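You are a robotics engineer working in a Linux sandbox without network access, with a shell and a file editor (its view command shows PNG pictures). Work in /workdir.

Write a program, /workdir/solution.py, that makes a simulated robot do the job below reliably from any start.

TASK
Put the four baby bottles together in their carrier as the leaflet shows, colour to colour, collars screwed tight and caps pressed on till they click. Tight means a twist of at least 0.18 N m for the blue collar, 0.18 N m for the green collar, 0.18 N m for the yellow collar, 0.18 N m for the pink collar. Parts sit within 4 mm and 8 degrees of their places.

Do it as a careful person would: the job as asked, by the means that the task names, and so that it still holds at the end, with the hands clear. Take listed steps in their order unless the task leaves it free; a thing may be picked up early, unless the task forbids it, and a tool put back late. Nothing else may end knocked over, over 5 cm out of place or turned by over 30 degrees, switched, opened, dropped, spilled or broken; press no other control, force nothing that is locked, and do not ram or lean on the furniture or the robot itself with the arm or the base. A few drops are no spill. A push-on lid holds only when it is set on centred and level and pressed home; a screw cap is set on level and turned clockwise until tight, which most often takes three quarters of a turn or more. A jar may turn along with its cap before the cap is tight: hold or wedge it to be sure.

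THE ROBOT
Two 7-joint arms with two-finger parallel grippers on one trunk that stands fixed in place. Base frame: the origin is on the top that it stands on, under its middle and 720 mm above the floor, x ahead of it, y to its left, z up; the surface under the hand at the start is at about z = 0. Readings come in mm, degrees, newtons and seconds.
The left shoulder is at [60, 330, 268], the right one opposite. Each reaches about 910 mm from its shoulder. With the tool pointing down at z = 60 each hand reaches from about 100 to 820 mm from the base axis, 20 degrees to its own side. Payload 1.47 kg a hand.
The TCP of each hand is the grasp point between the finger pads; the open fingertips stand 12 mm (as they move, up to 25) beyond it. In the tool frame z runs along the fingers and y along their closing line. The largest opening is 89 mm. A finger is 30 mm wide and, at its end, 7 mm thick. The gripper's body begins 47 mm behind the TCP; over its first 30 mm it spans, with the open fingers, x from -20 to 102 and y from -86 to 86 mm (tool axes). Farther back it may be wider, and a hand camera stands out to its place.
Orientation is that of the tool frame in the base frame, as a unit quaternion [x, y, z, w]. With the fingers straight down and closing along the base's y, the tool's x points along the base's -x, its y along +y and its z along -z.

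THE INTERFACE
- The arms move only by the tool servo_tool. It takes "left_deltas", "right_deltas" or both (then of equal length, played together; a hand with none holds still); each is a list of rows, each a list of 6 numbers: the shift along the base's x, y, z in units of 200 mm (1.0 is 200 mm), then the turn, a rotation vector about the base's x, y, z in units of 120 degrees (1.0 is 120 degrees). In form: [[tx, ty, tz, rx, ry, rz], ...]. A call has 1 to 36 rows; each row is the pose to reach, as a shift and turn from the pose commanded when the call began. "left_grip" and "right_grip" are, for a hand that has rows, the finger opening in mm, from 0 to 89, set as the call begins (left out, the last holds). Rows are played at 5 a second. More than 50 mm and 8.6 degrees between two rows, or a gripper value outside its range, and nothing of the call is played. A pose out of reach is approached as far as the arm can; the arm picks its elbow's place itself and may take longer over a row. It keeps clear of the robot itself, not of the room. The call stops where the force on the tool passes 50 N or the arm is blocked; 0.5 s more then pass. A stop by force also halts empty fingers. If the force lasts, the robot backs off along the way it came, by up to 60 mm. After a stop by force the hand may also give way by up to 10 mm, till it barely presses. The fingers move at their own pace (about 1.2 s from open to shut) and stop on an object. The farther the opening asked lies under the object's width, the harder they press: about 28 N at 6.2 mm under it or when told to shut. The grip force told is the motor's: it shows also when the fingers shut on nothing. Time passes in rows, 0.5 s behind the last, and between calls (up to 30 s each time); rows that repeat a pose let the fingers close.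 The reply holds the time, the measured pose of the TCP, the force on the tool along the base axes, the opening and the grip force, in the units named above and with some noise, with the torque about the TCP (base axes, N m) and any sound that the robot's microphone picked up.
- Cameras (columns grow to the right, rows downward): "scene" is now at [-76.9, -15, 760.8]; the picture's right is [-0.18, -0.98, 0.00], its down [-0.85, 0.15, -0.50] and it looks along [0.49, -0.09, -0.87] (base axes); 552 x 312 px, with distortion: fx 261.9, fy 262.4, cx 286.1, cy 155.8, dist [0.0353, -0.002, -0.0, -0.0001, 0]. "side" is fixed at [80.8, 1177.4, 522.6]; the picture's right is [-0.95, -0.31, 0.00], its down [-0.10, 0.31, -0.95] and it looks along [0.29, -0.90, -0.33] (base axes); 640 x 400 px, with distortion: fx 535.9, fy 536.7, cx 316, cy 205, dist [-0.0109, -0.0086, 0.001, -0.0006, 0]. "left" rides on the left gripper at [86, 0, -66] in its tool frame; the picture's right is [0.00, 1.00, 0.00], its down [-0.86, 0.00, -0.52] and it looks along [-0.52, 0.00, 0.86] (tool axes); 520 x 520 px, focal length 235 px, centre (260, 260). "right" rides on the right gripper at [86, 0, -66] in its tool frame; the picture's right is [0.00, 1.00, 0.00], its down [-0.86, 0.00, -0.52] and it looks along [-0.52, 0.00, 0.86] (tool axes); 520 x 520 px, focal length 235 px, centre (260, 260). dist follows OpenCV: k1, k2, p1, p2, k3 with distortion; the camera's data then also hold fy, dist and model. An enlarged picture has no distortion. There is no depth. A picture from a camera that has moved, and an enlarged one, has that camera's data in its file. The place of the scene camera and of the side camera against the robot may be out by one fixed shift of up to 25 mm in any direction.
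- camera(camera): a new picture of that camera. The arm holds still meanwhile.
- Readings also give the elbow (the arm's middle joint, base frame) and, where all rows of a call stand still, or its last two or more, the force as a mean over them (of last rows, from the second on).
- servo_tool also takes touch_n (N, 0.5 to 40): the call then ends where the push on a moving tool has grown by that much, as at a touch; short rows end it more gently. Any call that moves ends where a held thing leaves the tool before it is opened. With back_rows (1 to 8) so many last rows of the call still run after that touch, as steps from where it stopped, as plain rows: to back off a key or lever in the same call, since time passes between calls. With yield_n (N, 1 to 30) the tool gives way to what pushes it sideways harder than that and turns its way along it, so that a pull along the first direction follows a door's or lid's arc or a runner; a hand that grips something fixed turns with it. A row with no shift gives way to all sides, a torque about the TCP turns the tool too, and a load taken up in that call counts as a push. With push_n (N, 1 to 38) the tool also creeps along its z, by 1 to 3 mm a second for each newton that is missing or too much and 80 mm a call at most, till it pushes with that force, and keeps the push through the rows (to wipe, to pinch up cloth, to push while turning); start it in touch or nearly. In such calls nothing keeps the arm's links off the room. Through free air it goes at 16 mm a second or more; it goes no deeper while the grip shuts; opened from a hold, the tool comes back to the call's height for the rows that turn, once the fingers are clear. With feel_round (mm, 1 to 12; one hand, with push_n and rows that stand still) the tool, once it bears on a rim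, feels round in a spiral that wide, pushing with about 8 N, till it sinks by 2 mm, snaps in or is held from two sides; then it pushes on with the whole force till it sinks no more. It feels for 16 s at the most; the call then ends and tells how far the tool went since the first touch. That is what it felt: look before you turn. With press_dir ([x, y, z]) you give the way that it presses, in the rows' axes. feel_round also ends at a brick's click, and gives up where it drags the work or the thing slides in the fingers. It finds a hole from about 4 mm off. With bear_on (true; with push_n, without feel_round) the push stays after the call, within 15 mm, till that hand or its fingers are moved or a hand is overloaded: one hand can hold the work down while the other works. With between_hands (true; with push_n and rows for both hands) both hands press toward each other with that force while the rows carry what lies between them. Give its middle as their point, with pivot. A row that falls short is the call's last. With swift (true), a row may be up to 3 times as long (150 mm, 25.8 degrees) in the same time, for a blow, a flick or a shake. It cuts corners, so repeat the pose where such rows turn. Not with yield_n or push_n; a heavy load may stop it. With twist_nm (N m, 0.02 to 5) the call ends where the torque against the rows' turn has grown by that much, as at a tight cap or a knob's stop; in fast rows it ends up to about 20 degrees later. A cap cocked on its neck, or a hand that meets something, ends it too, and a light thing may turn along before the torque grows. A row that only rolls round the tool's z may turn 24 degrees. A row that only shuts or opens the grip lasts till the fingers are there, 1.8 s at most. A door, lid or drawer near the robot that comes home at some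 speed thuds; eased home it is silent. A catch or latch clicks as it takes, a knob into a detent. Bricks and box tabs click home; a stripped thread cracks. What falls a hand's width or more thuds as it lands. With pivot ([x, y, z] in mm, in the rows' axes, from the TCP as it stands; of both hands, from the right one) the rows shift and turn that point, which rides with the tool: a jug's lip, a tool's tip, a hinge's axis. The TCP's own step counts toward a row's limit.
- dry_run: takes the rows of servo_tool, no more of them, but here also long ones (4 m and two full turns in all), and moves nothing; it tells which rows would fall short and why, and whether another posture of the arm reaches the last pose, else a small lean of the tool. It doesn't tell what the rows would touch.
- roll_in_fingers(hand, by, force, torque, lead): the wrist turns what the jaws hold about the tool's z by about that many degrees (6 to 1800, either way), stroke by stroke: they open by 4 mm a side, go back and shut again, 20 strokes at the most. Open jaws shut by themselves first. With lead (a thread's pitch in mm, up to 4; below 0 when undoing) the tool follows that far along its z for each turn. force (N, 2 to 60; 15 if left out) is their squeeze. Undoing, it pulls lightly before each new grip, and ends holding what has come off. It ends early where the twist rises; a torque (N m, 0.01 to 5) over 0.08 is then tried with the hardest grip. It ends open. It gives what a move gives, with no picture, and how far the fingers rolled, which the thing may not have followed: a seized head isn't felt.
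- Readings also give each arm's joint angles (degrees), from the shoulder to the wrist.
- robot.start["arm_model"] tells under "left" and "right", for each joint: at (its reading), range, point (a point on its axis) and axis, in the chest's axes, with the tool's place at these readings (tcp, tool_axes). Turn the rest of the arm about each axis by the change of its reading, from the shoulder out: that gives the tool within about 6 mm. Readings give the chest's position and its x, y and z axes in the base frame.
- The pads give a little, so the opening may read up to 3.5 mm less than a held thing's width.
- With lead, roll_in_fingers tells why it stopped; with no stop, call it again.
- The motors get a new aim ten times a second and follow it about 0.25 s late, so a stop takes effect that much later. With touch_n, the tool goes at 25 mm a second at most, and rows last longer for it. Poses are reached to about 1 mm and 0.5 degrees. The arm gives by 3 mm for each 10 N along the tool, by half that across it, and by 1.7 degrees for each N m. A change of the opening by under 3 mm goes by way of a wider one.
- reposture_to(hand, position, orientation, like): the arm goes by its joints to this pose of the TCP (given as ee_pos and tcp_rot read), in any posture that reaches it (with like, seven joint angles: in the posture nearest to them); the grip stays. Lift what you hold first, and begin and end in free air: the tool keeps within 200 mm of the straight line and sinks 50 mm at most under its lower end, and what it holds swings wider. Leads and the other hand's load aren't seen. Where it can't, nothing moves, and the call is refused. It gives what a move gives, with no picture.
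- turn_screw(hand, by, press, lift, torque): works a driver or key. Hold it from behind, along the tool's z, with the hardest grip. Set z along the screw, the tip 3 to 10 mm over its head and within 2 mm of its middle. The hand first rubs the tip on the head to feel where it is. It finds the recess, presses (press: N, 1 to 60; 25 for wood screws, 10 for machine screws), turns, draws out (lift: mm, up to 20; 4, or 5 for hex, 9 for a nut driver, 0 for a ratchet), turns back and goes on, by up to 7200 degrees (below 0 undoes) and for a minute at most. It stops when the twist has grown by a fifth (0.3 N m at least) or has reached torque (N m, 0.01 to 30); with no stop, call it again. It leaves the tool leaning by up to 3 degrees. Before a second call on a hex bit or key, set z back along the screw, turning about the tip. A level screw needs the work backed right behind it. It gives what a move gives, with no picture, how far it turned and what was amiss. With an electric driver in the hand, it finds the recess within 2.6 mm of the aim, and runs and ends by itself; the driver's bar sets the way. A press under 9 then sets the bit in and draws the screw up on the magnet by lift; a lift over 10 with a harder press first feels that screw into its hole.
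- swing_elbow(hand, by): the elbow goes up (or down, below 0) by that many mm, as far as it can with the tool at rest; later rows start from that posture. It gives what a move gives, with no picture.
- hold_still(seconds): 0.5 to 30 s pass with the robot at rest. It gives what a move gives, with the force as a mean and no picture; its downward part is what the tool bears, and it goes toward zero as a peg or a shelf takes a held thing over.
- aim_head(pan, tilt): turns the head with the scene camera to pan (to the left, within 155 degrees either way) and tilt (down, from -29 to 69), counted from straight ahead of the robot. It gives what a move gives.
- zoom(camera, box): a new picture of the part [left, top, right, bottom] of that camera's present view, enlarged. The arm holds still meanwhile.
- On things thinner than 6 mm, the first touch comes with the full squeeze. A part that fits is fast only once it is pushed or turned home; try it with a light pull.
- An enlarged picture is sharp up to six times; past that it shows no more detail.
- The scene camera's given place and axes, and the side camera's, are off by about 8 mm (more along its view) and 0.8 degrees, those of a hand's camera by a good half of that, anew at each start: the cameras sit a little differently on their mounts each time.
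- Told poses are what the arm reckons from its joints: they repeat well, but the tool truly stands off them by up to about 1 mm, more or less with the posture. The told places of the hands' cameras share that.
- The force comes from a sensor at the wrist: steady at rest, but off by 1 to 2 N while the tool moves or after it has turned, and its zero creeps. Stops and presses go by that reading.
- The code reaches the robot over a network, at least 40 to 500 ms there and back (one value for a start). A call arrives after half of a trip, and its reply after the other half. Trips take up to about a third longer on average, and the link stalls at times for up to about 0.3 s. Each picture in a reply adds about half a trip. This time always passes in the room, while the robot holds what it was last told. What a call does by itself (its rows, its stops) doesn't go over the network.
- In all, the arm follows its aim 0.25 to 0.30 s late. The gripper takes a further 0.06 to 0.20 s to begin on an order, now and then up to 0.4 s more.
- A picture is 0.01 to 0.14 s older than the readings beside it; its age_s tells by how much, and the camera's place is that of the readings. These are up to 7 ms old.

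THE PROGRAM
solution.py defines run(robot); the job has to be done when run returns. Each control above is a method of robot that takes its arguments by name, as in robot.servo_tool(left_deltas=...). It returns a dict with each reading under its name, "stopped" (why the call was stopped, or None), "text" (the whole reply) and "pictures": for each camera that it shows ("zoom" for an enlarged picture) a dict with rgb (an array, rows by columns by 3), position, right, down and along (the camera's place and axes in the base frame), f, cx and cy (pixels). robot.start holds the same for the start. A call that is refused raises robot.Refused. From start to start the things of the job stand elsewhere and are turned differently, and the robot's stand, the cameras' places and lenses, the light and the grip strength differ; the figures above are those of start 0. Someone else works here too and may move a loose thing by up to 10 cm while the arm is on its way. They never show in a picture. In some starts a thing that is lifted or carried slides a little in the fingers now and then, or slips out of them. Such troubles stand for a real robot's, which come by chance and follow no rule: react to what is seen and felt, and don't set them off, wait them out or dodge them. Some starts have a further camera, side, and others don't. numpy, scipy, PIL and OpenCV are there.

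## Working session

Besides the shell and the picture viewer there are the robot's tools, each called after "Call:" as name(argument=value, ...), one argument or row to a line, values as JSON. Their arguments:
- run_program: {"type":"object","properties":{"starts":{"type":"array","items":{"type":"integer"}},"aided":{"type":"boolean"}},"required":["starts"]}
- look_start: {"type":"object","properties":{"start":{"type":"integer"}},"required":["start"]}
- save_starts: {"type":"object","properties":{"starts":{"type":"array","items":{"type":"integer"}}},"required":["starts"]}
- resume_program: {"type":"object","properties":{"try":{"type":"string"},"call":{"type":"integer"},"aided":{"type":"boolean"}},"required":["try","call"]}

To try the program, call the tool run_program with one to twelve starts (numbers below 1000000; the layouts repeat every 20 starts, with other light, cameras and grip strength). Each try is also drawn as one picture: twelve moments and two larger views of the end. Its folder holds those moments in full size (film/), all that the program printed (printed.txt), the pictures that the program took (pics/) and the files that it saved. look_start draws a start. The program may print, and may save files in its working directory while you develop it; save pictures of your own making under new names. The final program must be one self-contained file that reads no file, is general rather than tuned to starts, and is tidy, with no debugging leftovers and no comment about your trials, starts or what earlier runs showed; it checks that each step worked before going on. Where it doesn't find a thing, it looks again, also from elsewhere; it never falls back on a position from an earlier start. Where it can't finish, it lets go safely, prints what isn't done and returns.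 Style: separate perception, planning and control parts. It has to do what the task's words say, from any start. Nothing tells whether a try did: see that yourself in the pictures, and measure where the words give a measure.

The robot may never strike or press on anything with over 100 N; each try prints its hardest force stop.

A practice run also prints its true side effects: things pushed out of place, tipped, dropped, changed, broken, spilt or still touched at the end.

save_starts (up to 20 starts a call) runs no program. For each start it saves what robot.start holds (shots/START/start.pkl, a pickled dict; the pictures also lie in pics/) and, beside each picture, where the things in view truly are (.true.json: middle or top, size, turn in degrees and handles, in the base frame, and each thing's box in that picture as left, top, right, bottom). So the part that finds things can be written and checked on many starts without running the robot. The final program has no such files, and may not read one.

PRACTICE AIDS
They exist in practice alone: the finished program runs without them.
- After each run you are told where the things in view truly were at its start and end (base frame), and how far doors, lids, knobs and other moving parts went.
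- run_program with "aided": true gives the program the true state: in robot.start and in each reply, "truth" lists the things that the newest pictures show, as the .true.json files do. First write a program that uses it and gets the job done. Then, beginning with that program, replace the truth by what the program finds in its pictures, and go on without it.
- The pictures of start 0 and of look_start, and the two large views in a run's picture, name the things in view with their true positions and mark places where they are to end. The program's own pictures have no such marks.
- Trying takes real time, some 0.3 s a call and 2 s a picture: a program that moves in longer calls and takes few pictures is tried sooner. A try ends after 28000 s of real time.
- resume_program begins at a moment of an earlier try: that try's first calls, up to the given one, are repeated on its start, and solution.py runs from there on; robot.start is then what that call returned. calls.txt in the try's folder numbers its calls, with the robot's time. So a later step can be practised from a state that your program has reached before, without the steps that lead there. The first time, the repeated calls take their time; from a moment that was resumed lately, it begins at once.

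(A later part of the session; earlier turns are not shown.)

```bash
cd /workdir && ls && wc -l src/* && cat build.sh mk.sh && cat src/g_job.py
```

```text
build.sh
built.py
dev.py
exp
layouts.pkl
lg
mk.sh
pics
pv
pw
runs
shots
sm
solution.py
src
start0
tools.py
view
   527 src/a_models.py
   304 src/b_fit.py
   119 src/c_find.py
   185 src/d_find.py
   391 src/e_plan.py
   159 src/f_control.py
   575 src/g_job.py
     9 src/shapes.txt
  2269 total
#!/bin/bash
cd /workdir
python - <<'PY'
import glob
t=''.join(open(f).read() for f in sorted(glob.glob('src/[a-z]_*.py')))
t=t.replace('#SHAPES\n',open('src/shapes.txt').read())
open('built.py','w').write(t.rstrip()+'\n')
PY
#!/bin/bash
# development build: program + logging wrapper; optional argument: a file of extra code
cd /workdir && ./build.sh && python - "$1" <<'PY'
import sys, ast
t=open('built.py').read()+open('dev.py').read().replace('#EXTRA\n',open(sys.argv[1]).read() if sys.argv[1] else '')
ast.parse(t); open('solution.py','w').write(t)
PY
wc -l built.py; python -m pyflakes built.py 2>/dev/null
true


# ======================================================================================
# The job
# ======================================================================================

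VANTAGES = (((330, 230, 330), 0, 8), ((420, 180, 330), 75, 0), ((400, 400, 330), 80, 5),
            ((400, 280, 330), 190, -8), ((380, 190, 300), 270, 0), ((280, 520, 330), 265, 0))
PARKING = ((180, 560, 350), 242, 0)


def on_side(hand, position, yaw, pitch):
    """A pose given for the left hand, mirrored for the right one."""
    side = 1 if hand == "left" else -1
    return Pose.facing(np.multiply(position, [1, side, 1]), side * yaw, 0, pitch)


def around(part, margin):
    """Points that enclose the part with a margin."""
    surface = part.surface()
    return surface + margin * unit(surface - part.middle)


class Mover:
    """Moves one arm at a time over the table, while the other waits at the side."""

    def __init__(self, robot, table, chains):
        readings = dict(robot.start)
        self.arms = {hand: Arm(robot, hand, readings) for hand in HANDS}
        self.planner = RoutePlanner(table, chains)
        self.parked = set()

    def use(self, hand):
        for other in set(HANDS) - {hand}:
            self.park(other)
        self.parked.discard(hand)
        return self.arms[hand]

    def park(self, hand):
        if hand not in self.parked and not self.travel(self.arms[hand], on_side(hand, *PARKING)):
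            raise Mishap(f"the {hand} arm finds no way to the side")
        self.parked.add(hand)

    def travel(self, arm, goal, opening=None, then=()):
        """Go to goal by a clear way, provided that the poses after it are in reach too; tells whether it went."""
        if not arm.grip and self._drift(arm) > 45:
            self.straighten(arm)
        return (self._go(arm, goal, opening, then)
                or self._drift(arm) > 15 and self.straighten(arm) and self._go(arm, goal, opening, then))

    def _go(self, arm, goal, opening=None, then=()):
        widest = max(arm.opening, opening or 0)
        routes = self.planner.routes(arm.hand, arm.pose, arm.joints, goal, widest, arm.grip and arm.grip.held)
        for route in islice(routes, 4):
            if arm.can_follow([*route, *then]):
                arm.follow(route, opening)
                return True
        return False

    def _usual_posture(self, arm):
        joints, reached = self.planner.chains[arm.hand].solve([arm.pose])
        return joints[0] if reached[0] else arm.joints

    def _drift(self, arm):
        """How far the elbow has wandered from where the plans expect it."""
        return abs(arm.joints - self._usual_posture(arm))[2]

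    def straighten(self, arm):
        """Bring the arm back to its usual posture, high over the table; tells whether that was possible."""
        base, pose = self.planner.chains[arm.hand].base, arm.pose
        offset = (pose.position - base) * [1, 1, 0]
        height = 390 if arm.grip else 310
        high = Pose.facing(base + np.clip(np.linalg.norm(offset), 280, 520) * unit(offset) + height * UP, pose.attitude[0])
        if not self._go(arm, high):
            return False
        with suppress(Mishap):
            arm.take_posture(self._usual_posture(arm))
        return self._drift(arm) < 15


class Scout:
    """Finds the things on the table and keeps their places up to date."""
    CLEAR = {"bottle": 0.5, "teat": 0.36, "collar": 0.6, "cap": 0.6}

    def __init__(self, table, mover):
        self.table, self.mover = table, mover
        self.random = np.random.default_rng(0)
        self.disproved = []

    def _tour(self, hands=("right", "left"), scatter=0.0):
        """Bring the hands to places from which they see the table; yields a picture from each."""
        for hand, (position, yaw, pitch) in product(hands, VANTAGES):
            arm, stray = self.mover.use(hand), scatter * self.random.uniform(-1, 1, 4)
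            if self.mover.travel(arm, on_side(hand, position + stray[:3] * [70, 70, 30], yaw + 20 * stray[3], pitch),
                                 None if arm.grip else 88):
                yield arm, arm.look()

    def _circle(self, place, hand=None):
        """Bring a hand, by default the nearer one, over a place from several sides; yields a picture from each."""
        arm = self.mover.use(hand or HANDS[int(place[1] < 0)])
        base = self.mover.planner.chains[arm.hand].base
        azimuth, radius = bearing(place - base), np.linalg.norm((place - base)[:2])
        yaws = azimuth + np.array([305, 225, 135, 55])
        for yaw in yaws if arm.joints[6] * np.sign(base[1]) > 0 else yaws[::-1]:
            for reach in np.clip(radius, 260, 640) - np.array([0, 80, 160]):
                pose = Pose.facing(base + reach * heading(azimuth) - 40 * heading(yaw) + 220 * UP, yaw)
                if self.mover.travel(arm, pose, 88):
                    yield arm, arm.look()
                    break

    def survey(self):
        """Look the table over, set the cameras right by the carrier, and find all the things."""
        table, views = self.table, []
        for scatter in (0.0, 0.3, 0.6):
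            views += [view for _, view in self._tour(scatter=scatter)]
            for arm in self.mover.arms.values():
                arm.lens.wood = wood_tone([view.picture for view in views if view.lens is arm.lens])
            for view in views:
                view.recolour()
            table.carrier = find_carrier(views)
            if table.carrier:
                break
        else:
            raise Mishap("the carrier is nowhere to be seen")
        table.ground = Ground(views)
        table.leaflet = find_leaflet(views, table.ground)
        for hand in HANDS:
            views += self._calibrate(hand)
        for view in views:
            view.remount()
        table.ground = Ground(views)
        table.leaflet = find_leaflet(views, table.ground)
        self._take_stock(views + self.trace_towel(), 0.0, on_carrier=False)

    def _calibrate(self, hand):
        """Set that hand's camera right by the carrier; gives the wide pictures taken for it."""
        table = self.table
        for _ in range(3):
            rims = np.array([table.carrier.well(colour) + 55 * heading(a) for colour in COLOURS for a in range(0, 360, 90)])
            views = [view for arm, wide in self._circle(table.carrier.middle, hand) for view in (wide, arm.zoom(rims))]
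            self.mover.arms[hand].lens.error = np.zeros(6)
            table.carrier = calibrate(views, find_carrier(views[::2]) or table.carrier)
            if views and min(weigh([view], table.carrier, (), 1.5).score for view in views) > 0.35:
                break
        return views[::2]

    def trace_towel(self):
        """Look at the towel from all sides to tell what it covers; gives the pictures."""
        ground = self.table.ground
        views = [view for _, view in self._circle(ground.towel.middle)] if len(ground.towel.cells) else []
        if views:
            ground.towel = Towel(views, self.table.parts())
        return views

    def look_under_towel(self):
        """After the towel has been moved: find where it lies now and what has come to light."""
        self._take_stock(self.trace_towel(), 0.7)

    def search(self, near=None):
        """Look for the parts that are missing: round the given place first, then all over the table."""
        if not self.table.missing():
            return
        views = []
        for _, view in in_turn(self._circle(near) if near is not None else (), self._tour(scatter=1.0)):
            views.append(view)
            self._take_stock(views[-8:], 0.9 if len(views) < 3 else 0.7)
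            if not self.table.missing():
                return
        self._take_stock(views, 0.0)

    def _take_stock(self, views, strictness, on_carrier=True):
        """Look in the pictures for the parts that are missing or are no longer where they were."""
        table = self.table
        if self._gone(views, table.carrier):
            self._refind_carrier(views)
        gone = [part for part in table.loose if self._gone(views, part)]
        wanted = table.missing() + [(part.kind, part.colour) for part in gone]
        for sighting in self._find(views, wanted, gone, on_carrier) if wanted else []:
            part, clarity = sighting.part, sighting.score / self.CLEAR[sighting.part.kind]
            former = [old for old in table.loose if old in gone and old.name == part.name]
            doubted = any(old.name == part.name and overlapping(old, part) for old in self.disproved)
            if (part.kind, part.colour) in table.missing():
                table.loose += [part] if clarity > (1.0 if doubted else strictness) else []
            elif former and clarity > 0.9:
                table.loose[table.loose.index(former[0])] = part

    def _find(self, views, wanted, gone, on_carrier=True):
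        table = self.table

        def allowed(spot):
            beside_carrier = table.carrier.distance(spot[None] * [1, 1, 0])[0] > 0
            return table.leaflet.distance(spot[None])[0] > -5 and (on_carrier or beside_carrier)

        seats = [replace(table.seat(kind, well), colour=paint) for (kind, paint), well in product(set(wanted), COLOURS)
                 if on_carrier and len(table.stacks[well]) == KINDS.index(kind)]
        return PartSearch(views, table.ground, table.things(*gone), allowed).find(wanted, seats)

    def _gone(self, views, body):
        """Whether the pictures show the body's place well, and no sign of it."""
        evidence = weigh(best_views(views, body.middle, 3), body, self.table.things(body), 2.5)
        return evidence.points > 20 and evidence.outline < 0.15

    def _refind_carrier(self, views):
        table, carrier = self.table, find_carrier(views)
        if carrier:
            carrier = fit_body(views, carrier, (), ON_TABLE, (1.5, 1.0))
        if carrier and carrier.colours == table.carrier.colours and weigh(views, carrier, (), 1.5).score > 0.3:
            table.move_carrier(carrier)
            return True
        return False

    def examine(self, arm, part):
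        """Take a close look at a loose part and round it; gives the part as it now is, or None."""
        table = self.table
        close, wide = arm.zoom(around(part, 18)), arm.look()
        table.loose.remove(part)
        seen = self._make_out(close, part, fit_any_way)
        if not seen:
            sightings = self._find([close, wide], [(part.kind, part.colour)], [])
            clear = [s.part for s in sightings if s.score > 0.8 * self.CLEAR[part.kind]]
            seen = next(filter(None, in_turn((self._make_out(close, s.part, fit_any_way) for s in sightings), clear)), None)
        if not seen:
            self.disproved.append(part)
            self.search(part.middle)
            return None
        seen = (seen.upright() if seen.tilt < 2 else seen).above_table()
        table.loose.append(seen)
        self._take_stock([wide], 1.0)
        return seen if seen in table.loose else None

    def inspect(self, part):
        """Go and look at a loose part from above, in case it lies otherwise than was thought."""
        for arm, _ in islice(self._circle(part.middle), self.random.integers(3), None):
            return self.examine(arm, part)

    def _make_out(self, view, guess, fit):
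        """The part near the guess that a close picture shows beyond doubt, or None."""
        others = self.table.things(guess)
        part = fit(view, guess, others, looseness(5, 5))
        plain = weigh([view], part, others, 1.0)
        sure = snugness(view, part, others) > SNUG - 0.03 and plain.score > 0.6 * self.CLEAR[part.kind] and plain.points > 20
        return part if sure else None

    def examine_held(self, arm, view):
        """Find how the part really sits in the fingers; tells whether the picture showed that."""
        pose = arm.pose
        part = fit_closely(view, pose.to_base(arm.grip.held), (), looseness([4, 1.2, 5], [1.5, 8, 1.5], pose.rotation))
        if snugness(view, part, ()) < SNUG - 0.03:
            return False
        arm.grip = replace(arm.grip, held=pose.to_tool(part))
        return True

    def examine_seat(self, arm, view, colour):
        """Correct the places of the carrier and of what stands in that colour's well."""
        table = self.table
        held = [arm.pose.to_base(arm.grip.held)] if arm.grip else []
        others = table.parts() + held
        carrier = fit_body([view], table.carrier, others, looseness([4, 4, 0.05], [0.05, 0.05, 1.0]), (1.5, 1.0, 0.6, 0.4))
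        evidence = weigh([view], carrier, others, 1.0)
        if evidence.score < 0.25:
            views = in_turn([arm.look()], (view for _, view in self._tour([arm.hand])))
            if not any(self._refind_carrier([view]) for view in views):
                raise Mishap("the carrier is nowhere to be seen")
            return evidence
        table.move_carrier(carrier)
        stack = table.stacks[colour]
        if stack:
            bottle = fit_body([view], stack[0], table.things(stack[0]) + held, looseness([1.2, 1.2, 0.3], 0.3), (0.7, 0.4, 0.3))
            stack[:] = [part.moved(np.eye(3), (bottle.middle - stack[0].middle) * [1, 1, 0]) for part in stack]
        return evidence

    def check_top(self, arm, colour):
        """Make sure by a close look that the top part in that colour's well sits as it should."""
        table, expected = self.table, self.table.stacks[colour][-1]
        view = arm.zoom(around(expected, 18))
        for fit in (fit_closely, fit_any_way):
            seen = self._make_out(view, expected, fit)
            if seen and seen.sits_at(expected):
                return
        table.unseat(colour)
        table.loose += [seen] if seen else []
        raise Mishap(f"the {expected.name} does not sit in its place")


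class Fitter:
    """Picks parts up, seats them, screws collars tight and presses caps on."""
    TIGHT = 0.18
    TRIES = np.array([[0, 0, 0], [0, 0, 0], [1, 0, 0], [-1, 0, 0], [0, 1, 0], [0, -1, 0]])
    LEEWAY = {"bottle": 3.5, "teat": 2.0, "collar": 2.0, "cap": 1.5}
    NEARLY_IN = {"bottle": 8.0, "teat": 4.0, "collar": 4.0, "cap": 3.5}

    def __init__(self, table, chains, mover, scout):
        self.table, self.mover, self.scout = table, mover, scout
        self.planner = GripPlanner(table, chains)

    def fit(self, kind, colour):
        """Do one step of the leaflet for one bottle."""
        clicked = len(self.table.stacks[colour]) == KINDS.index(kind) and self.seat(kind, colour)
        if kind == "collar":
            self.tighten(colour)
        if kind == "cap" and not clicked:
            self.press_cap(colour)
        self.table.settle(kind, colour)

    def seat(self, kind, colour):
        """Bring the part to that colour's well, if need be by way of another place; tells whether it clicked."""
        table, sort = self.table, Table.sort(kind, colour)
        for _ in range(12):
            if not any((part.kind, part.colour) == sort for part in table.loose):
                self.scout.search()
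            seat = table.seat(kind, colour)
            part = min((p for p in table.loose if (p.kind, p.colour) == sort),
                       key=lambda p: np.linalg.norm(p.middle - seat.middle), default=None)
            if not part:
                raise Mishap(f"the {seat.name} is not to be seen")
            if part.sits_at(seat):
                table.loose.remove(part)
                table.stacks[colour].append(seat)
                return False
            transfer = self.planner.next_transfer(part, seat)
            if not transfer:
                self.scout.inspect(part)
                raise Mishap(f"there is no way to take the {seat.name}")
            arm = self.mover.use(transfer.hand)
            if self.pick(arm, transfer):
                if transfer.goal is seat:
                    return self.insert(arm, kind, colour)
                self.set_down(arm, transfer.goal)
                if table.ground.towel.touches(transfer.part):
                    self.scout.look_under_towel()
        raise Mishap(f"the {kind} for the {colour} bottle is not to be got hold of")

    def pick(self, arm, transfer):
        """Take the part, unless it is out of reach or a close look calls for a new plan; tells whether it did."""
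        grip, (_, planned, opening) = transfer.grip, transfer.pick
        if not self.mover.travel(arm, planned.backed(STAND_OFF), opening, then=[planned]):
            self.planner.shun(arm.hand, planned)
            return False
        part = self.scout.examine(arm, transfer.part)
        pose = part and grip.near(part, planned.rotation)
        if not pose or (pose.apart(planned) > (9, 8)).any():
            return False
        arm.follow([pose.backed(STAND_OFF - 10)])
        arm.feel(pose, 5)
        if arm.pose.apart(pose)[0] > 4:
            self.planner.shun(arm.hand, pose)
            arm.follow([pose.backed(STAND_OFF)])
            return False
        self.table.loose.remove(part)
        arm.set_opening(0)
        arm.grip = grip
        arm.check_grip()
        arm.follow([arm.pose.raised(25)])
        return True

    def fold_towel(self, place, shift):
        """Pinch the towel near place, lift that piece and lay it down that much farther on."""
        plan = self.planner.fold(place, shift)
        if not plan:
            raise Mishap("the towel is not to be got hold of")
        hand, pose = plan
        arm = self.mover.use(hand)
        self.planner.shun(hand, pose)
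        if self.mover.travel(arm, pose.raised(FOLD), PINCH, then=[pose]):
            arm.feel(pose.raised(-3), 5)
            arm.pinch()
            arm.rise(40)
            over = Pose(pose.position + shift, pose.rotation)
            arm.follow([pose.raised(FOLD), over.raised(FOLD)])
            arm.feel(over.raised(FOLD / 2), 3)
            arm.set_opening(PINCH + 10)
            arm.follow([over.raised(FOLD + 40)])
            self.scout.look_under_towel()

    def _hover(self, arm, goal):
        """Carry the held part over goal; gives the stance from which it is to be left there."""
        for _ in range(4):
            stance = self.planner.stance(arm.hand, arm.grip, goal)
            if not stance:
                break
            if self.mover.travel(arm, stance.pose.raised(LEAD_IN[goal.kind]), then=[stance.pose]):
                return stance
            self.planner.shun(arm.hand, stance.pose)
        raise Mishap(f"there is no way to put the {goal.name} down")

    @staticmethod
    def _let_go(arm, opening):
        arm.grip = None
        arm.set_opening(opening)
        arm.follow([arm.pose.backed(STAND_OFF)])

    def set_down(self, arm, goal):
        """Leave the held part on the table."""
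        for _ in range(3):
            stance = self._hover(arm, goal)
            self.scout.examine_held(arm, arm.zoom(around(arm.pose.to_base(arm.grip.held), 14)))
            pose = arm.grip.near(goal, stance.pose.rotation)
            if (pose.apart(stance.pose) < (10, 8)).all():
                break
        arm.follow([pose.raised(20)])
        arm.feel(pose.raised(-5 - goal.lowest), 3, stride=3)
        part = arm.pose.to_base(arm.grip.held)
        part = part.upright() if part.tilt < 45 else part
        self.table.loose.append(part.raised(-part.lowest))
        self._let_go(arm, stance.opening)

    def insert(self, arm, kind, colour):
        """Set the held part in its place and let go of it; tells whether it clicked."""
        table, lead_in = self.table, LEAD_IN[kind]
        arm.clicked = False
        for aside in self.TRIES:
            stance = self._hover(arm, table.seat(kind, colour))
            well = table.carrier.well(colour) + [45 * heading(a) for a in range(0, 360, 45)]
            view = arm.zoom(np.r_[around(arm.pose.to_base(arm.grip.held), 10), well])
            self.scout.examine_held(arm, view)
            if self.scout.examine_seat(arm, view, colour).score < 0.25:
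                continue
            seat = table.seat(kind, colour)
            pose = arm.grip.near(seat, stance.pose.rotation)
            if (pose.apart(stance.pose) > (10, 8)).any():
                continue
            pose = Pose(pose.position + about(UP, pose.attitude[0]) @ aside * self.LEEWAY[kind], pose.rotation)
            arm.follow([pose.raised(lead_in - 5)])
            if any(self._lower(arm, pose) < self.NEARLY_IN[kind] for _ in range(2)):
                break
            arm.follow([pose.raised(lead_in)])
        else:
            raise Mishap(f"the {kind} does not go into its place on the {colour} bottle")
        if kind == "cap" and not arm.clicked:
            arm.feel(pose.raised(-10), 12, stride=2)
        table.stacks[colour].append(seat)
        self._let_go(arm, stance.opening)
        self.scout.check_top(arm, colour)
        return arm.clicked

    @staticmethod
    def _lower(arm, pose):
        """Go down to the pose, or to a light touch; gives the height that is left."""
        arm.feel(pose.raised(-2.5), 5 if arm.force[2] < 3 else 3, stride=5)
        return arm.pose.position[2] - pose.position[2]

    def _come_over(self, part, tcp, opening):
        """Bring a hand straight over the part; gives the arm, its pose at tcp and how far it can turn from there."""
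        for _ in range(3):
            stroke = self.planner.stroke(part, tcp, opening)
            if not stroke:
                break
            hand, pose, degrees = stroke
            arm = self.mover.use(hand)
            if self.mover.travel(arm, pose.raised(40), opening, then=[pose]):
                return arm, pose, degrees
            self.planner.shun(hand, pose)
        raise Mishap(f"the {part.name} cannot be reached from above")

    def tighten(self, colour):
        """Run the collar down, stroke by stroke; then bear on it hard, which wedges the bottle in its well, and twist."""
        stack = self.table.stacks[colour]
        over_foot = 12.0 + finger_reach(43.0)
        home = stack[0].origin[2] + Table.HOME["collar"] + over_foot
        arm, start, sweep = self._come_over(stack[2], stack[2].at(over_foot), 58)
        height, slips, stops = np.inf, 0, 0
        for _ in range(int(900 / max(sweep, 60)) + 6):
            self._take_ring(arm, start)
            idle, last = arm.twist, height < home + 3 or stops > 0
            push = 33 if last else 20
            arm.bear_down(start.position + min(slips, 3) * self.table.carrier.frame[:, 0], push)
            limit = max(self.TIGHT + 0.08 - (arm.twist - idle), 0.1)
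            turned, stopped = arm.turn(min(sweep, 150) if last else sweep, 12 if last else 20, push_n=push, twist_nm=limit)
            height, slips = arm.pose.position[2], slips + last
            start = start.raised(height - start.position[2])
            stack[2] = replace(stack[2], origin=start.position - over_foot * UP)
            stops = stops + 1 if "torque" in (stopped or "") else 0
            if stops and height > home + 4.5:
                turned, stops = turned + arm.turn(-turned, push_n=10)[0], 0
            arm.set_opening(58)
            arm.rise(36)
            if stops and height < home + 2.5 + stops:
                arm.follow([arm.pose.raised(30)])
                return
            arm.turn(-turned)
            arm.follow([start.raised(10)])
        raise Mishap(f"the {stack[2].name} does not get tight")

    @staticmethod
    def _take_ring(arm, pose):
        """Shut the fingers on the collar's upper ring, so that their tips stand over its shoulder."""
        for _ in range(4):
            arm.feel(pose.raised(1.0), 5)
            arm.set_opening(0)
            width = arm.opening
            if 40 < width < 45.5:
                return
            arm.set_opening(58)
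            pose = pose.raised(-3.0 if width < 40 else 2.5)
        raise Mishap("the collar's ring is not to be felt")

    def press_cap(self, colour):
        """Press on the cap's top with the fingertips, harder each time, till it clicks."""
        cap = self.table.stacks[colour][3]
        arm, top, _ = self._come_over(cap, cap.at(cap.shape.height + finger_reach(12)), 12)
        arm.clicked = False
        for force in (20, 30, 38):
            arm.feel(top.raised(-20), force, stride=2)
            arm.follow([top.raised(12)])
            if arm.clicked:
                break
        arm.follow([top.raised(40)], 63)
        self.scout.check_top(arm, colour)
        if not arm.clicked:
            print(f"The {cap.name} sits level and has been pressed hard, but no click was heard.")

    def recover(self):
        """After a mishap: put down what is still held, get clear, and find what has been lost."""
        for arm in (arm for hand, arm in self.mover.arms.items() if hand not in self.mover.parked):
            if arm.holding:
                with suppress(Mishap):
                    self._set_aside(arm)
            if arm.holding:
                with suppress(Mishap):
                    arm.feel(arm.pose.raised(-arm.pose.to_base(arm.grip.held).lowest - 5), 3)
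            place = arm.pose.position
            with suppress(Mishap):
                self._let_go(arm, min(max(arm.opening, arm.grip.width if arm.grip else 0) + 12, 88))
            with suppress(Mishap):
                self.scout.search(place)

    def _set_aside(self, arm):
        """Leave the held part at a free place: upright if the grip allows, else as it is."""
        part = arm.pose.to_base(arm.grip.held)
        for axis, spot in product((UP, part.axis), self.planner.free_spots(part)):
            goal = replace(part, origin=spot, axis=axis).above_table()
            goal = goal.raised(arm.grip.fall(goal))
            if self.planner.stance(arm.hand, arm.grip, goal):
                return self.set_down(arm, goal)


def assemble(table, fitter):
    """Work through the leaflet's steps, each for all four bottles, taking up again whatever goes wrong."""
    setbacks = Counter()

    def due(step):
        kind, colour = step
        before = all((earlier, colour) in table.done for earlier in KINDS[:KINDS.index(kind)])
        return before and step not in table.done and setbacks[step] < 6

    def turn(step):
        kind, colour = step
        toward_supply = table.carrier.well(colour)[1] * (1 if kind in ("bottle", "teat") else -1)
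        return KINDS.index(kind), setbacks[step] // 2, toward_supply

    while step := min(filter(due, product(KINDS, COLOURS)), key=turn, default=None):
        try:
            fitter.fit(*step)
        except Mishap as mishap:
            print(f"Setback: {mishap}.")
            setbacks[step] += 1
            fitter.recover()


def run(robot):
    table = Table()
    chains = {hand: Chain(robot.start["arm_model"][hand], robot.start["chest position"]) for hand in HANDS}
    mover = Mover(robot, table, chains)
    scout = Scout(table, mover)
    fitter = Fitter(table, chains, mover, scout)
    try:
        scout.survey()
        assemble(table, fitter)
    except Mishap as mishap:
        print(f"Stopping: {mishap}.")
    for hand in HANDS:
        with suppress(Mishap):
            mover.park(hand)
    undone = [f"{kind} of the {colour} bottle" for kind, colour in product(KINDS, COLOURS) if (kind, colour) not in table.done]
    print("Not done: " + ", ".join(undone) if undone else "All four bottles are put together.")
```

```bash
cd /workdir && cat src/e_plan.py
```

```text
# ======================================================================================
# Planning
# ======================================================================================


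class Chain:
    """One arm's kinematics, for many postures at once."""
    READY = np.array([0.0, 0.0, 0.0, 110.0, 0.0, 70.0, 0.0])

    def __init__(self, model, chest):
        self.at = np.radians(model["at"])
        self.low, self.high = np.radians(np.add(model["range"], [6, -6])).T
        self.pivots, self.axes = np.add(model["point"], chest), unit(model["axis"])
        self.tool = Pose(np.add(model["tcp"], chest), Rotation.from_matrix(np.transpose(model["tool_axes"])).as_matrix())
        self.base = self.pivots[0] * [1, 1, 0]
        self.side = np.sign(self.base[1])

    def forward(self, joints):
        """The tool's places and rotations, and each joint's pivot and axis."""
        rotation, shift = np.tile(np.eye(3), (len(joints), 1, 1)), 0.0
        pivots, axes = [], []
        for pivot, axis, turn in zip(self.pivots, self.axes, (joints - self.at).T):
            pivots.append(rotation @ pivot + shift)
            axes.append(rotation @ axis)
            rotation = rotation @ Rotation.from_rotvec(np.outer(turn, axis)).as_matrix()
            shift = pivots[-1] - rotation @ pivot
        return rotation @ self.tool.position + shift, rotation @ self.tool.rotation, np.stack(pivots, 1), np.stack(axes, 1)

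    def usual(self, pose):
        """A posture near the one in which the arm usually takes that pose."""
        azimuth = bearing(pose.backed(150).position - self.base)
        roll = (pose.attitude[0] - azimuth) % 360 - 180
        return self.READY + self.side * np.array([-azimuth, 0, 0, 0, 0, 0, roll])

    def solve(self, poses):
        """Joint angles for the poses, and which of the poses they reach."""
        places, rotations = map(np.array, zip(*poses))
        joints = np.radians([self.usual(pose) for pose in poses])
        for _ in range(30):
            place, rotation, pivots, axes = self.forward(joints)
            miss = np.c_[(places - place) / 300, Rotation.from_matrix(rotations @ rotation.mT).as_rotvec()]
            levers = np.concatenate([np.cross(axes, place[:, None] - pivots) / 300, axes], 2)
            for _ in range(2):
                step = (levers @ np.linalg.solve(levers.mT @ levers + 1e-3 * np.eye(6), miss[..., None]))[..., 0]
                levers[((joints <= self.low) & (step < 0)) | ((joints >= self.high) & (step > 0))] = 0
            joints = np.clip(joints + step / np.maximum(np.abs(step).max(1, keepdims=True) / 0.4, 1), self.low, self.high)
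        forearms = np.linspace(pivots[:, 3], pivots[:, 5], 8)
        clear = Trunk.post_distance(forearms).min(0) > 70
        return np.degrees(joints), clear & (np.linalg.norm(miss, axis=1) * 300 < 1.0)


@cache
def hand_cloud(opening):
    """Points (x, y, z, room wanted round it) on the outside of the hand and the wrist, in the tool frame."""
    cloud = [(0.0, 0.0, z, 62.0) for z in range(-170, -300, -40)]
    for low, high in gripper_boxes(opening):
        spacing, room = (8, 1.5) if high[2] > -40 else (14, 6.0)
        grid = np.array(list(product(*(np.linspace(a, b, int((b - a) / spacing) + 2) for a, b in zip(low, high)))))
        cloud += [(*point, room) for point in grid[box_distance(grid, low, high) > -1e-6]]
    return np.array(cloud)


def placed(cloud, poses):
    return np.array([cloud[:, :3] @ rotation.T + position for position, rotation in poses])


def clearances(cloud, poses, bodies, ample=20.0):
    """For each pose and each body, the room left between the body and a cloud that rides on the tool."""
    points = placed(cloud, poses)
    wanted = np.broadcast_to(cloud[:, 3], points.shape[:2])
    room = np.empty((len(poses), len(bodies)))
    for k, body in enumerate(bodies):
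        offset = points - body.middle
        near = np.einsum("ijk,ijk->ij", offset, offset) < (body.size + ample + wanted) ** 2
        gaps = np.full(near.shape, ample)
        gaps[near] = body.distance(points[near]) - wanted[near]
        room[:, k] = gaps.min(1)
    return room


@dataclass
class Grip:
    """A part as it sits in the tool frame, the width the fingers close to, and how awkward that is."""
    held: Part
    width: float
    effort: float = 0.0

    @staticmethod
    def on(part, lean, height, offset, bite, effort):
        """The fingers pinch the part at that height, offset along their width and bite behind their tips."""
        axis = about([0, 1, 0], -lean) @ -UP
        width = 2 * part.shape.radius_at(height + np.linspace(-bite, 2, 8)).max()
        pinch = np.array([offset, 0.0, finger_reach(width) - bite])
        return Grip(replace(part, origin=pinch - height * axis, axis=axis), width, effort)

    def near(self, part, rotation):
        """The tool pose that holds the part so, turned as little as may be from that rotation."""
        rotation = swing(rotation @ self.held.axis, part.axis) @ rotation
        return Pose(part.origin - rotation @ self.held.origin, rotation)

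    def fall(self, goal):
        """How far over a standing goal the part must be let go for the hand to stay off the table."""
        cloud = hand_cloud(round(self.width))
        overhang = ((self.held.origin - cloud[:, :3]) @ self.held.axis + cloud[:, 3]).max() - goal.origin[2]
        return min(overhang + 0.5, 12.0) if goal.tilt < 1 and overhang > 0 else 0.0

    def pads(self, opening):
        """Points in the tool frame that the fingertips sweep as they shut."""
        across = np.linspace(self.width - 2, opening + 2, 3) / 2
        return np.array(list(product((-12, -4, 4, 12), [*across, *-across], finger_reach(self.width) - np.arange(0, 21, 7))))

    def poses(self, part):
        """The tool poses, all round the part's axis, that hold it so."""
        first = self.near(part, Pose.facing(part.origin, bearing(part.axis)).rotation if part.tilt < 170 else np.eye(3))
        return [self.near(part, about(part.axis, turn) @ first.rotation) for turn in range(0, 360, 15)]


def upright_grips(part):
    """Grips from over the part's top that leave its foot free."""
    lowest = {"bottle": 95.5, "teat": 11.3, "collar": 2.5, "cap": 11.0}[part.kind]
    for lean in (0, 10, -10, 20, -20, 28, -28):
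        offset, (cos, sin, _) = -7 * np.clip(lean / 20, -1, 1), np.abs(heading(lean))
        yield Grip.on(part, lean, lowest + (15 - abs(offset)) * sin + 5 * cos, offset, 5, abs(lean) / 10)


def side_grips(part, leans):
    """Grips at so many degrees to the part's axis, for turning it over."""
    heights = {"bottle": (50, 66), "teat": (8.5,), "collar": (7,), "cap": (15,)}[part.kind]
    for (rank, lean), height, offset, bite in product(enumerate(leans), heights, (0, -8, 8), (10, 5)):
        yield Grip.on(part, lean, height, offset, bite, 0.5 * rank + abs(offset) / 8 + (10 - bite) / 5)


class Stance(NamedTuple):
    """A pose at which to take or leave a part, and how wide to open there."""
    cost: float
    pose: Pose
    opening: float


class Transfer(NamedTuple):
    hand: str
    part: Part
    grip: Grip
    pick: Stance
    goal: Part


STAND_OFF = 65.0
PINCH, FOLD = 36, 90.0
LEAD_IN = {"bottle": 42.0, "teat": 30.0, "collar": 58.0, "cap": 52.0}
RIGHTS_ITSELF = {"bottle": 8, "teat": 22, "collar": 35, "cap": 20}
LIES_AT = {"bottle": 90, "teat": 110, "collar": 90, "cap": 102}


class GripPlanner:
    """Chooses hands, grips and poses that keep clear of what is on the table."""

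    def __init__(self, table, chains):
        self.table, self.chains = table, chains
        self.shunned = []

    def shun(self, hand, pose):
        """Remember that a pose did not work."""
        self.shunned.append((hand, pose))

    def next_transfer(self, part, seat):
        """The transfer that seats the part, else one that brings it nearer to that, else None."""
        def near(body, room):
            gaps = {other: body.distance(other.surface()).min() for other in self.table.loose if other is not part}
            return sorted((other for other, gap in gaps.items() if gap < room), key=gaps.get)

        direct = [] if self.table.ground.towel.touches(part) else [(part, upright_grips(part), [seat])]
        attempts = in_turn(*map(self._clearings, near(seat, 3)), direct, *map(self._clearings, [part, *near(part, 70)]))
        return next(filter(None, (self.transfer(*attempt) for attempt in attempts)), None)

    def _clearings(self, part):
        """Grips and goals for taking the part to another, free place: upright if possible, else nearly so, else on its side."""
        spots = self.free_spots(part)
        standing = [self._tilted(part, spot, 0) for spot in spots]
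        yield part, upright_grips(part), standing
        yield part, side_grips(part, (55, 62, 45, -38)), standing
        if part.tilt > 25:
            teetering = [self._tilted(part, spot, RIGHTS_ITSELF[part.kind], turn).raised(fall)
                         for fall, spot, turn in product((0, 4), spots[:4], (0, 180))]
            yield part, side_grips(part, (86, -56, 76, -62, -46)), teetering
            lying = [self._tilted(part, spot, LIES_AT[part.kind]) for spot in spots]
            yield part, side_grips(part, (90, 110, 135, -135, 145, -145)), lying

    @staticmethod
    def _tilted(part, spot, tilt, turn=0):
        """The part on the table at spot, tilted toward the nearer arm or by a turn off that direction."""
        toward = heading(bearing(Trunk.COLUMNS[int(spot[1] < 0)] - spot[:2]) + turn)
        axis = about(np.cross(UP, toward), tilt) @ UP
        part = replace(part, origin=spot - part.shape.height / 2 * axis, axis=axis)
        return part.raised(-part.lowest)

    def free_spots(self, part, count=10):
        """Bare places with room round them, handy for the arms; close by for a part that may drag the towel along."""
        spots, towel = self.table.ground.bare_places(35), self.table.ground.towel
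        bodies = self.table.things(part) + self.table.fixtures("left")
        room = np.min([towel.gap(spots)] + [body.distance(spots + 10 * UP) for body in bodies], axis=0)
        reach = np.linalg.norm(spots[:, None, :2] - Trunk.COLUMNS, axis=2)
        way = np.linalg.norm(spots - part.middle, axis=1)
        if towel.touches(part):
            cost = way + np.linalg.norm(spots - towel.middle, axis=1) + 2 * np.maximum(70 - room, 0)
        else:
            cost = (np.abs(reach.min(1) - 470) + 2 * np.maximum(reach.max(1) - 680, 0) * (part.tilt < 25)
                    + 0.4 * way + 3 * np.maximum(90 - room, 0))
        chosen = [part.middle]
        for k in np.argsort(cost):
            if room[k] > 50 and len(chosen) <= count and all(np.linalg.norm(spots[k] - c) > 70 for c in chosen):
                chosen.append(spots[k])
        return chosen[1:]

    def transfer(self, part, grips, goals):
        """The best way to bring the part to one of the goals with one of the grips, or None."""
        best, least = None, np.inf
        options = [(grip.effort + np.linalg.norm(part.middle - chain.base) / 300, hand, grip)
                   for grip in grips for hand, chain in self.chains.items()]
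        for effort, hand, grip in sorted(options, key=lambda option: option[0]):
            pick = effort + 0.5 < least and self.stance(hand, grip, part, part)
            for rank, goal in enumerate(goals if pick else []):
                fall = grip.fall(goal)
                cost, goal = effort + pick.cost + 0.3 * rank + fall / 4, goal.raised(fall) if fall else goal
                drop = cost + 0.5 < least and self.stance(hand, grip, goal, part)
                if drop and cost + drop.cost < least:
                    best, least = Transfer(hand, part, grip, pick, goal), cost + drop.cost
        return best

    def stance(self, hand, grip, part, *gone):
        """The best pose round the part's axis for that grip, with a way in and a way out, or None."""
        chain, things, fixtures = self.chains[hand], self.table.things(*gone), self.table.fixtures(hand)
        poses = [pose for pose in grip.poses(part) if self._tenable(chain, pose, grip.width)]
        if not poses:
            return None
        ways = [pose.backed(STAND_OFF) for pose in poses] + [pose.raised(LEAD_IN[part.kind]) for pose in poses]
        joints, reached = chain.solve(poses + ways)
        strain = np.where(reached, self._strain(joints), np.inf).reshape(3, -1).max(0)
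        strain += [self._doubt(hand, pose) + self._sight_cost(pose.backed(STAND_OFF), part, things) for pose in poses]
        stances = []
        for spare, effort in ((14, 0.0), (7, 2.0)):
            opening = round(grip.width + spare)
            open_ways = clearances(hand_cloud(opening), ways, things + fixtures).min(1).reshape(2, -1).min(0) > 2
            effort += 20 * self.table.ground.towel.covers(placed(grip.pads(opening), poses)).mean(1)
            costs = np.where(open_ways, strain + effort + self._crowding(poses, opening, part, things + fixtures), np.inf)
            stances += [Stance(cost, pose, opening) for cost, pose in zip(costs, poses) if cost < np.inf]
            if costs.min() < 2:
                break
        return min(stances, key=lambda stance: stance.cost, default=None)

    def _turns(self, hand, places, opening, bodies):
        """Poses, clockwise from one to the next, that point down at the first place, and the cost of each.

        The cost is infinite unless the hand, turned so, can be at all the places."""
        chain = self.chains[hand]
        yaws = bearing(places[0] - chain.base) + np.arange(315, 30, -15)
        poses = [Pose.facing(place, yaw) for place in places for yaw in yaws]
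        joints, reached = chain.solve(poses)
        clear = clearances(hand_cloud(opening), poses, bodies + self.table.fixtures(hand)).min(1) > 2
        costs = np.where(reached & clear, self._strain(joints), np.inf).reshape(len(places), -1).max(0)
        return poses[:len(yaws)], costs

    def stroke(self, part, tcp, opening):
        """The hand, the first pose and the angle of the longest clockwise turn that can be made straight over the part."""
        beside = [t for t in self.table.things() if np.linalg.norm((t.middle - part.middle)[:2]) > 20]
        strokes = []
        for hand in HANDS:
            poses, costs = self._turns(hand, [tcp, tcp + 40 * UP], opening, beside)
            for run in (list(run) for free, run in groupby(range(len(poses)), lambda k: costs[k] < np.inf) if free):
                cost = -len(run) / 4 + costs[run].min() + self._doubt(hand, poses[run[0]]) + (hand == "left")
                strokes.append((cost, hand, poses[run[0]], 15.0 * (len(run) - 1)))
        return min(strokes, key=lambda stroke: stroke[0])[1:] if strokes else None

    def fold(self, place, shift):
        """The hand, and a pose near place, with which the towel can be pinched, lifted and carried by shift; or None."""
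        towel = self.table.ground.towel
        spots = towel.cells[towel.depths > 10]
        for spot in spots[np.argsort(np.linalg.norm(spots - place, axis=1))[:600:5]]:
            tcp = spot + finger_reach(PINCH) * UP
            for hand in HANDS:
                poses, costs = self._turns(hand, [tcp, tcp + FOLD * UP, tcp + shift + FOLD / 2 * UP], PINCH, self.table.things())
                cost, pose = min(((cost + self._doubt(hand, pose), pose) for cost, pose in zip(costs, poses)), key=lambda c: c[0])
                if cost < 10:
                    return hand, pose
        return None

    @staticmethod
    def _tenable(chain, pose, width):
        """Whether the hand stays over the table, leans no more than it can, and is near enough to its arm."""
        cloud = hand_cloud(round(width))
        return (angle_between(pose.rotation[:, 2], -UP) < 66 and (placed(cloud, [pose])[0, :, 2] - cloud[:, 3]).min() > 0
                and np.linalg.norm(pose.backed(247).position - chain.pivots[1]) < 730)

    @staticmethod
    def _strain(joints):
        """The cost of each posture's nearness to the arm's limits."""
        swivel, elbow, wrist = np.abs(joints[:, [2, 3, 6]]).T
        return wrist / 400 + np.maximum([swivel - 25, 40 - elbow, 2 * (elbow - 168), wrist - 140], 0).sum(0) / 8

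    def _doubt(self, hand, pose):
        tried = sum(who == hand and (pose.apart(failed) < (40, 25)).all() for who, failed in self.shunned)
        return 12.0 * tried + (angle_between(pose.rotation[:, 2], -UP) / 50) ** 2

    def _sight_cost(self, hover, part, things):
        """How much the things beside the part, and the towel, hide of it and of what it stands on."""
        line = np.linspace(part.middle * [1, 1, 0] + 10 * UP, part.middle, 6)
        eye = hover.position + hover.rotation @ [86, 0, -66]
        beside = [t for t in things if isinstance(t, Part) and 30 < np.linalg.norm((t.middle - part.middle)[:2]) < 130]
        veiled = self.table.ground.towel.covers(part.middle + np.outer(range(10, 70, 10), unit(eye - part.middle)))
        return 3.0 * (blocked(line, eye, beside).mean() + veiled.mean())

    def _crowding(self, poses, opening, part, bodies):
        """The cost of the open hand's nearness to the bodies at each pose; infinite where it would touch them."""
        cloud = hand_cloud(opening)
        room = clearances(cloud, poses, bodies)
        points = placed(cloud, poses)
        sunk = np.maximum(self.table.ground.height(points) - points[..., 2], 0).max(1)
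        cost = (np.maximum(10 - room, 0) ** 2).sum(1) / 20 + sunk / 4
        return np.where((room.min(1) > 0) & (clearances(cloud, poses[:1], [part]) > -1).all(), cost, np.inf)


class RoutePlanner:
    """Finds ways for a hand, and what it holds, round its arm's column and over the things on the table."""
    CRUISE = 200.0

    def __init__(self, table, chains):
        self.table, self.chains = table, chains
        self.random = np.random.default_rng(0)

    def routes(self, hand, start, joints, goal, opening, held):
        """Lists of poses that lead from start to goal clear of everything, the plainest first."""
        chain, cloud = self.chains[hand], hand_cloud(round(opening))
        if held:
            cloud = np.r_[cloud, np.pad(held.surface(), ((0, 0), (0, 1)), constant_values=3.0)]
        floor = 0.0 if held or (start.apart(goal) < (60, 20)).all() else self.CRUISE
        first, last = self._polar(chain, start, joints), self._polar(chain, goal, chain.usual(goal))
        for vias in self._detours(first, last):
            sweep = self._sweep(chain, [first, *vias, last])
            lifts = self._lifts(hand, sweep, cloud, floor)
            if lifts is not None:
                route = [pose.raised(lift) for pose, lift in zip(sweep, lifts)]
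                if chain.solve(route[1:])[1].all():
                    yield route + [goal]

    @staticmethod
    def _polar(chain, pose, joints):
        """The pose as azimuth, radius and height about the arm's column, yaw against the azimuth, roll and pitch."""
        offset, (yaw, roll, pitch) = pose.position - chain.base, pose.attitude
        azimuth, wrist = bearing(offset), 180 + chain.side * joints[6]
        return np.array([azimuth, np.hypot(*offset[:2]), offset[2], wrist + (yaw - azimuth - wrist + 180) % 360 - 180, roll, pitch])

    def _detours(self, first, last):
        """Sets of poses to pass through: a straight line, then arcs, then ones drawn at random."""
        thirds = np.linspace(first, last, 4)[1:3]
        least = min(first[1], last[1], 260)
        sag = 0.9 * thirds[:, 1].mean() * (1 - np.cos(np.radians(first[0] - last[0]) / 2))
        for inward in (sag, sag + 60, sag + 140, 0, -80):
            yield [np.r_[via[0], max(via[1] - inward, least), via[2:]] for via in thirds]
        for _ in range(150):
            ends = [first + self.random.uniform(0, 0.6) * (last - first), last + self.random.uniform(0, 0.6) * (first - last)]
            yield [np.r_[end[0], self.random.uniform(least, max(end[1], 330)), end[2:] + self.random.normal(0, [20, 35, 3, 3])]
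                   for end in ends]

    @staticmethod
    def _sweep(chain, knots):
        steps = [knots[0]]
        for a, b in zip(knots, knots[1:]):
            length = np.linalg.norm([np.radians(b[0] - a[0]) * max(a[1], b[1]), *(b - a)[1:3]])
            steps += list(np.linspace(a, b, 2 + int(max(length / 28, np.abs(b - a)[3:].max() / 12)))[1:])
        return [Pose.facing(chain.base + radius * heading(azimuth) + height * UP, azimuth + yaw, roll, pitch)
                for azimuth, radius, height, yaw, roll, pitch in steps]

    def _lifts(self, hand, poses, cloud, floor):
        """How far to raise each pose so that the way rises once and falls once; None where that does not help."""
        things, fixtures = self.table.things(), self.table.fixtures(hand)
        if clearances(cloud, [pose.raised(150) for pose in poses[1:]], fixtures[:1]).min() < -1:
            return None
        points = placed(cloud, poses)
        ground = self.table.ground.height(points) if self.table.ground else 0.0
        lifts = np.maximum((ground + 20 + cloud[:, 3] - points[..., 2]).max(1), [floor - p.position[2] for p in poses]).clip(0)
        wanted = np.r_[[12.0] * len(things), np.minimum(clearances(cloud, poses[:1], fixtures)[0] - 1, 0)]
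        unsure = np.arange(len(poses))
        for _ in range(15):
            unsure = unsure[(clearances(cloud, [poses[k].raised(lifts[k]) for k in unsure], things + fixtures) < wanted).any(1)]
            if not len(unsure):
                rising, falling = np.maximum.accumulate(lifts), np.maximum.accumulate(lifts[::-1])[::-1]
                return ndimage.maximum_filter1d(np.minimum(rising, falling), 3)
            lifts[unsure] += 15
        return None
```

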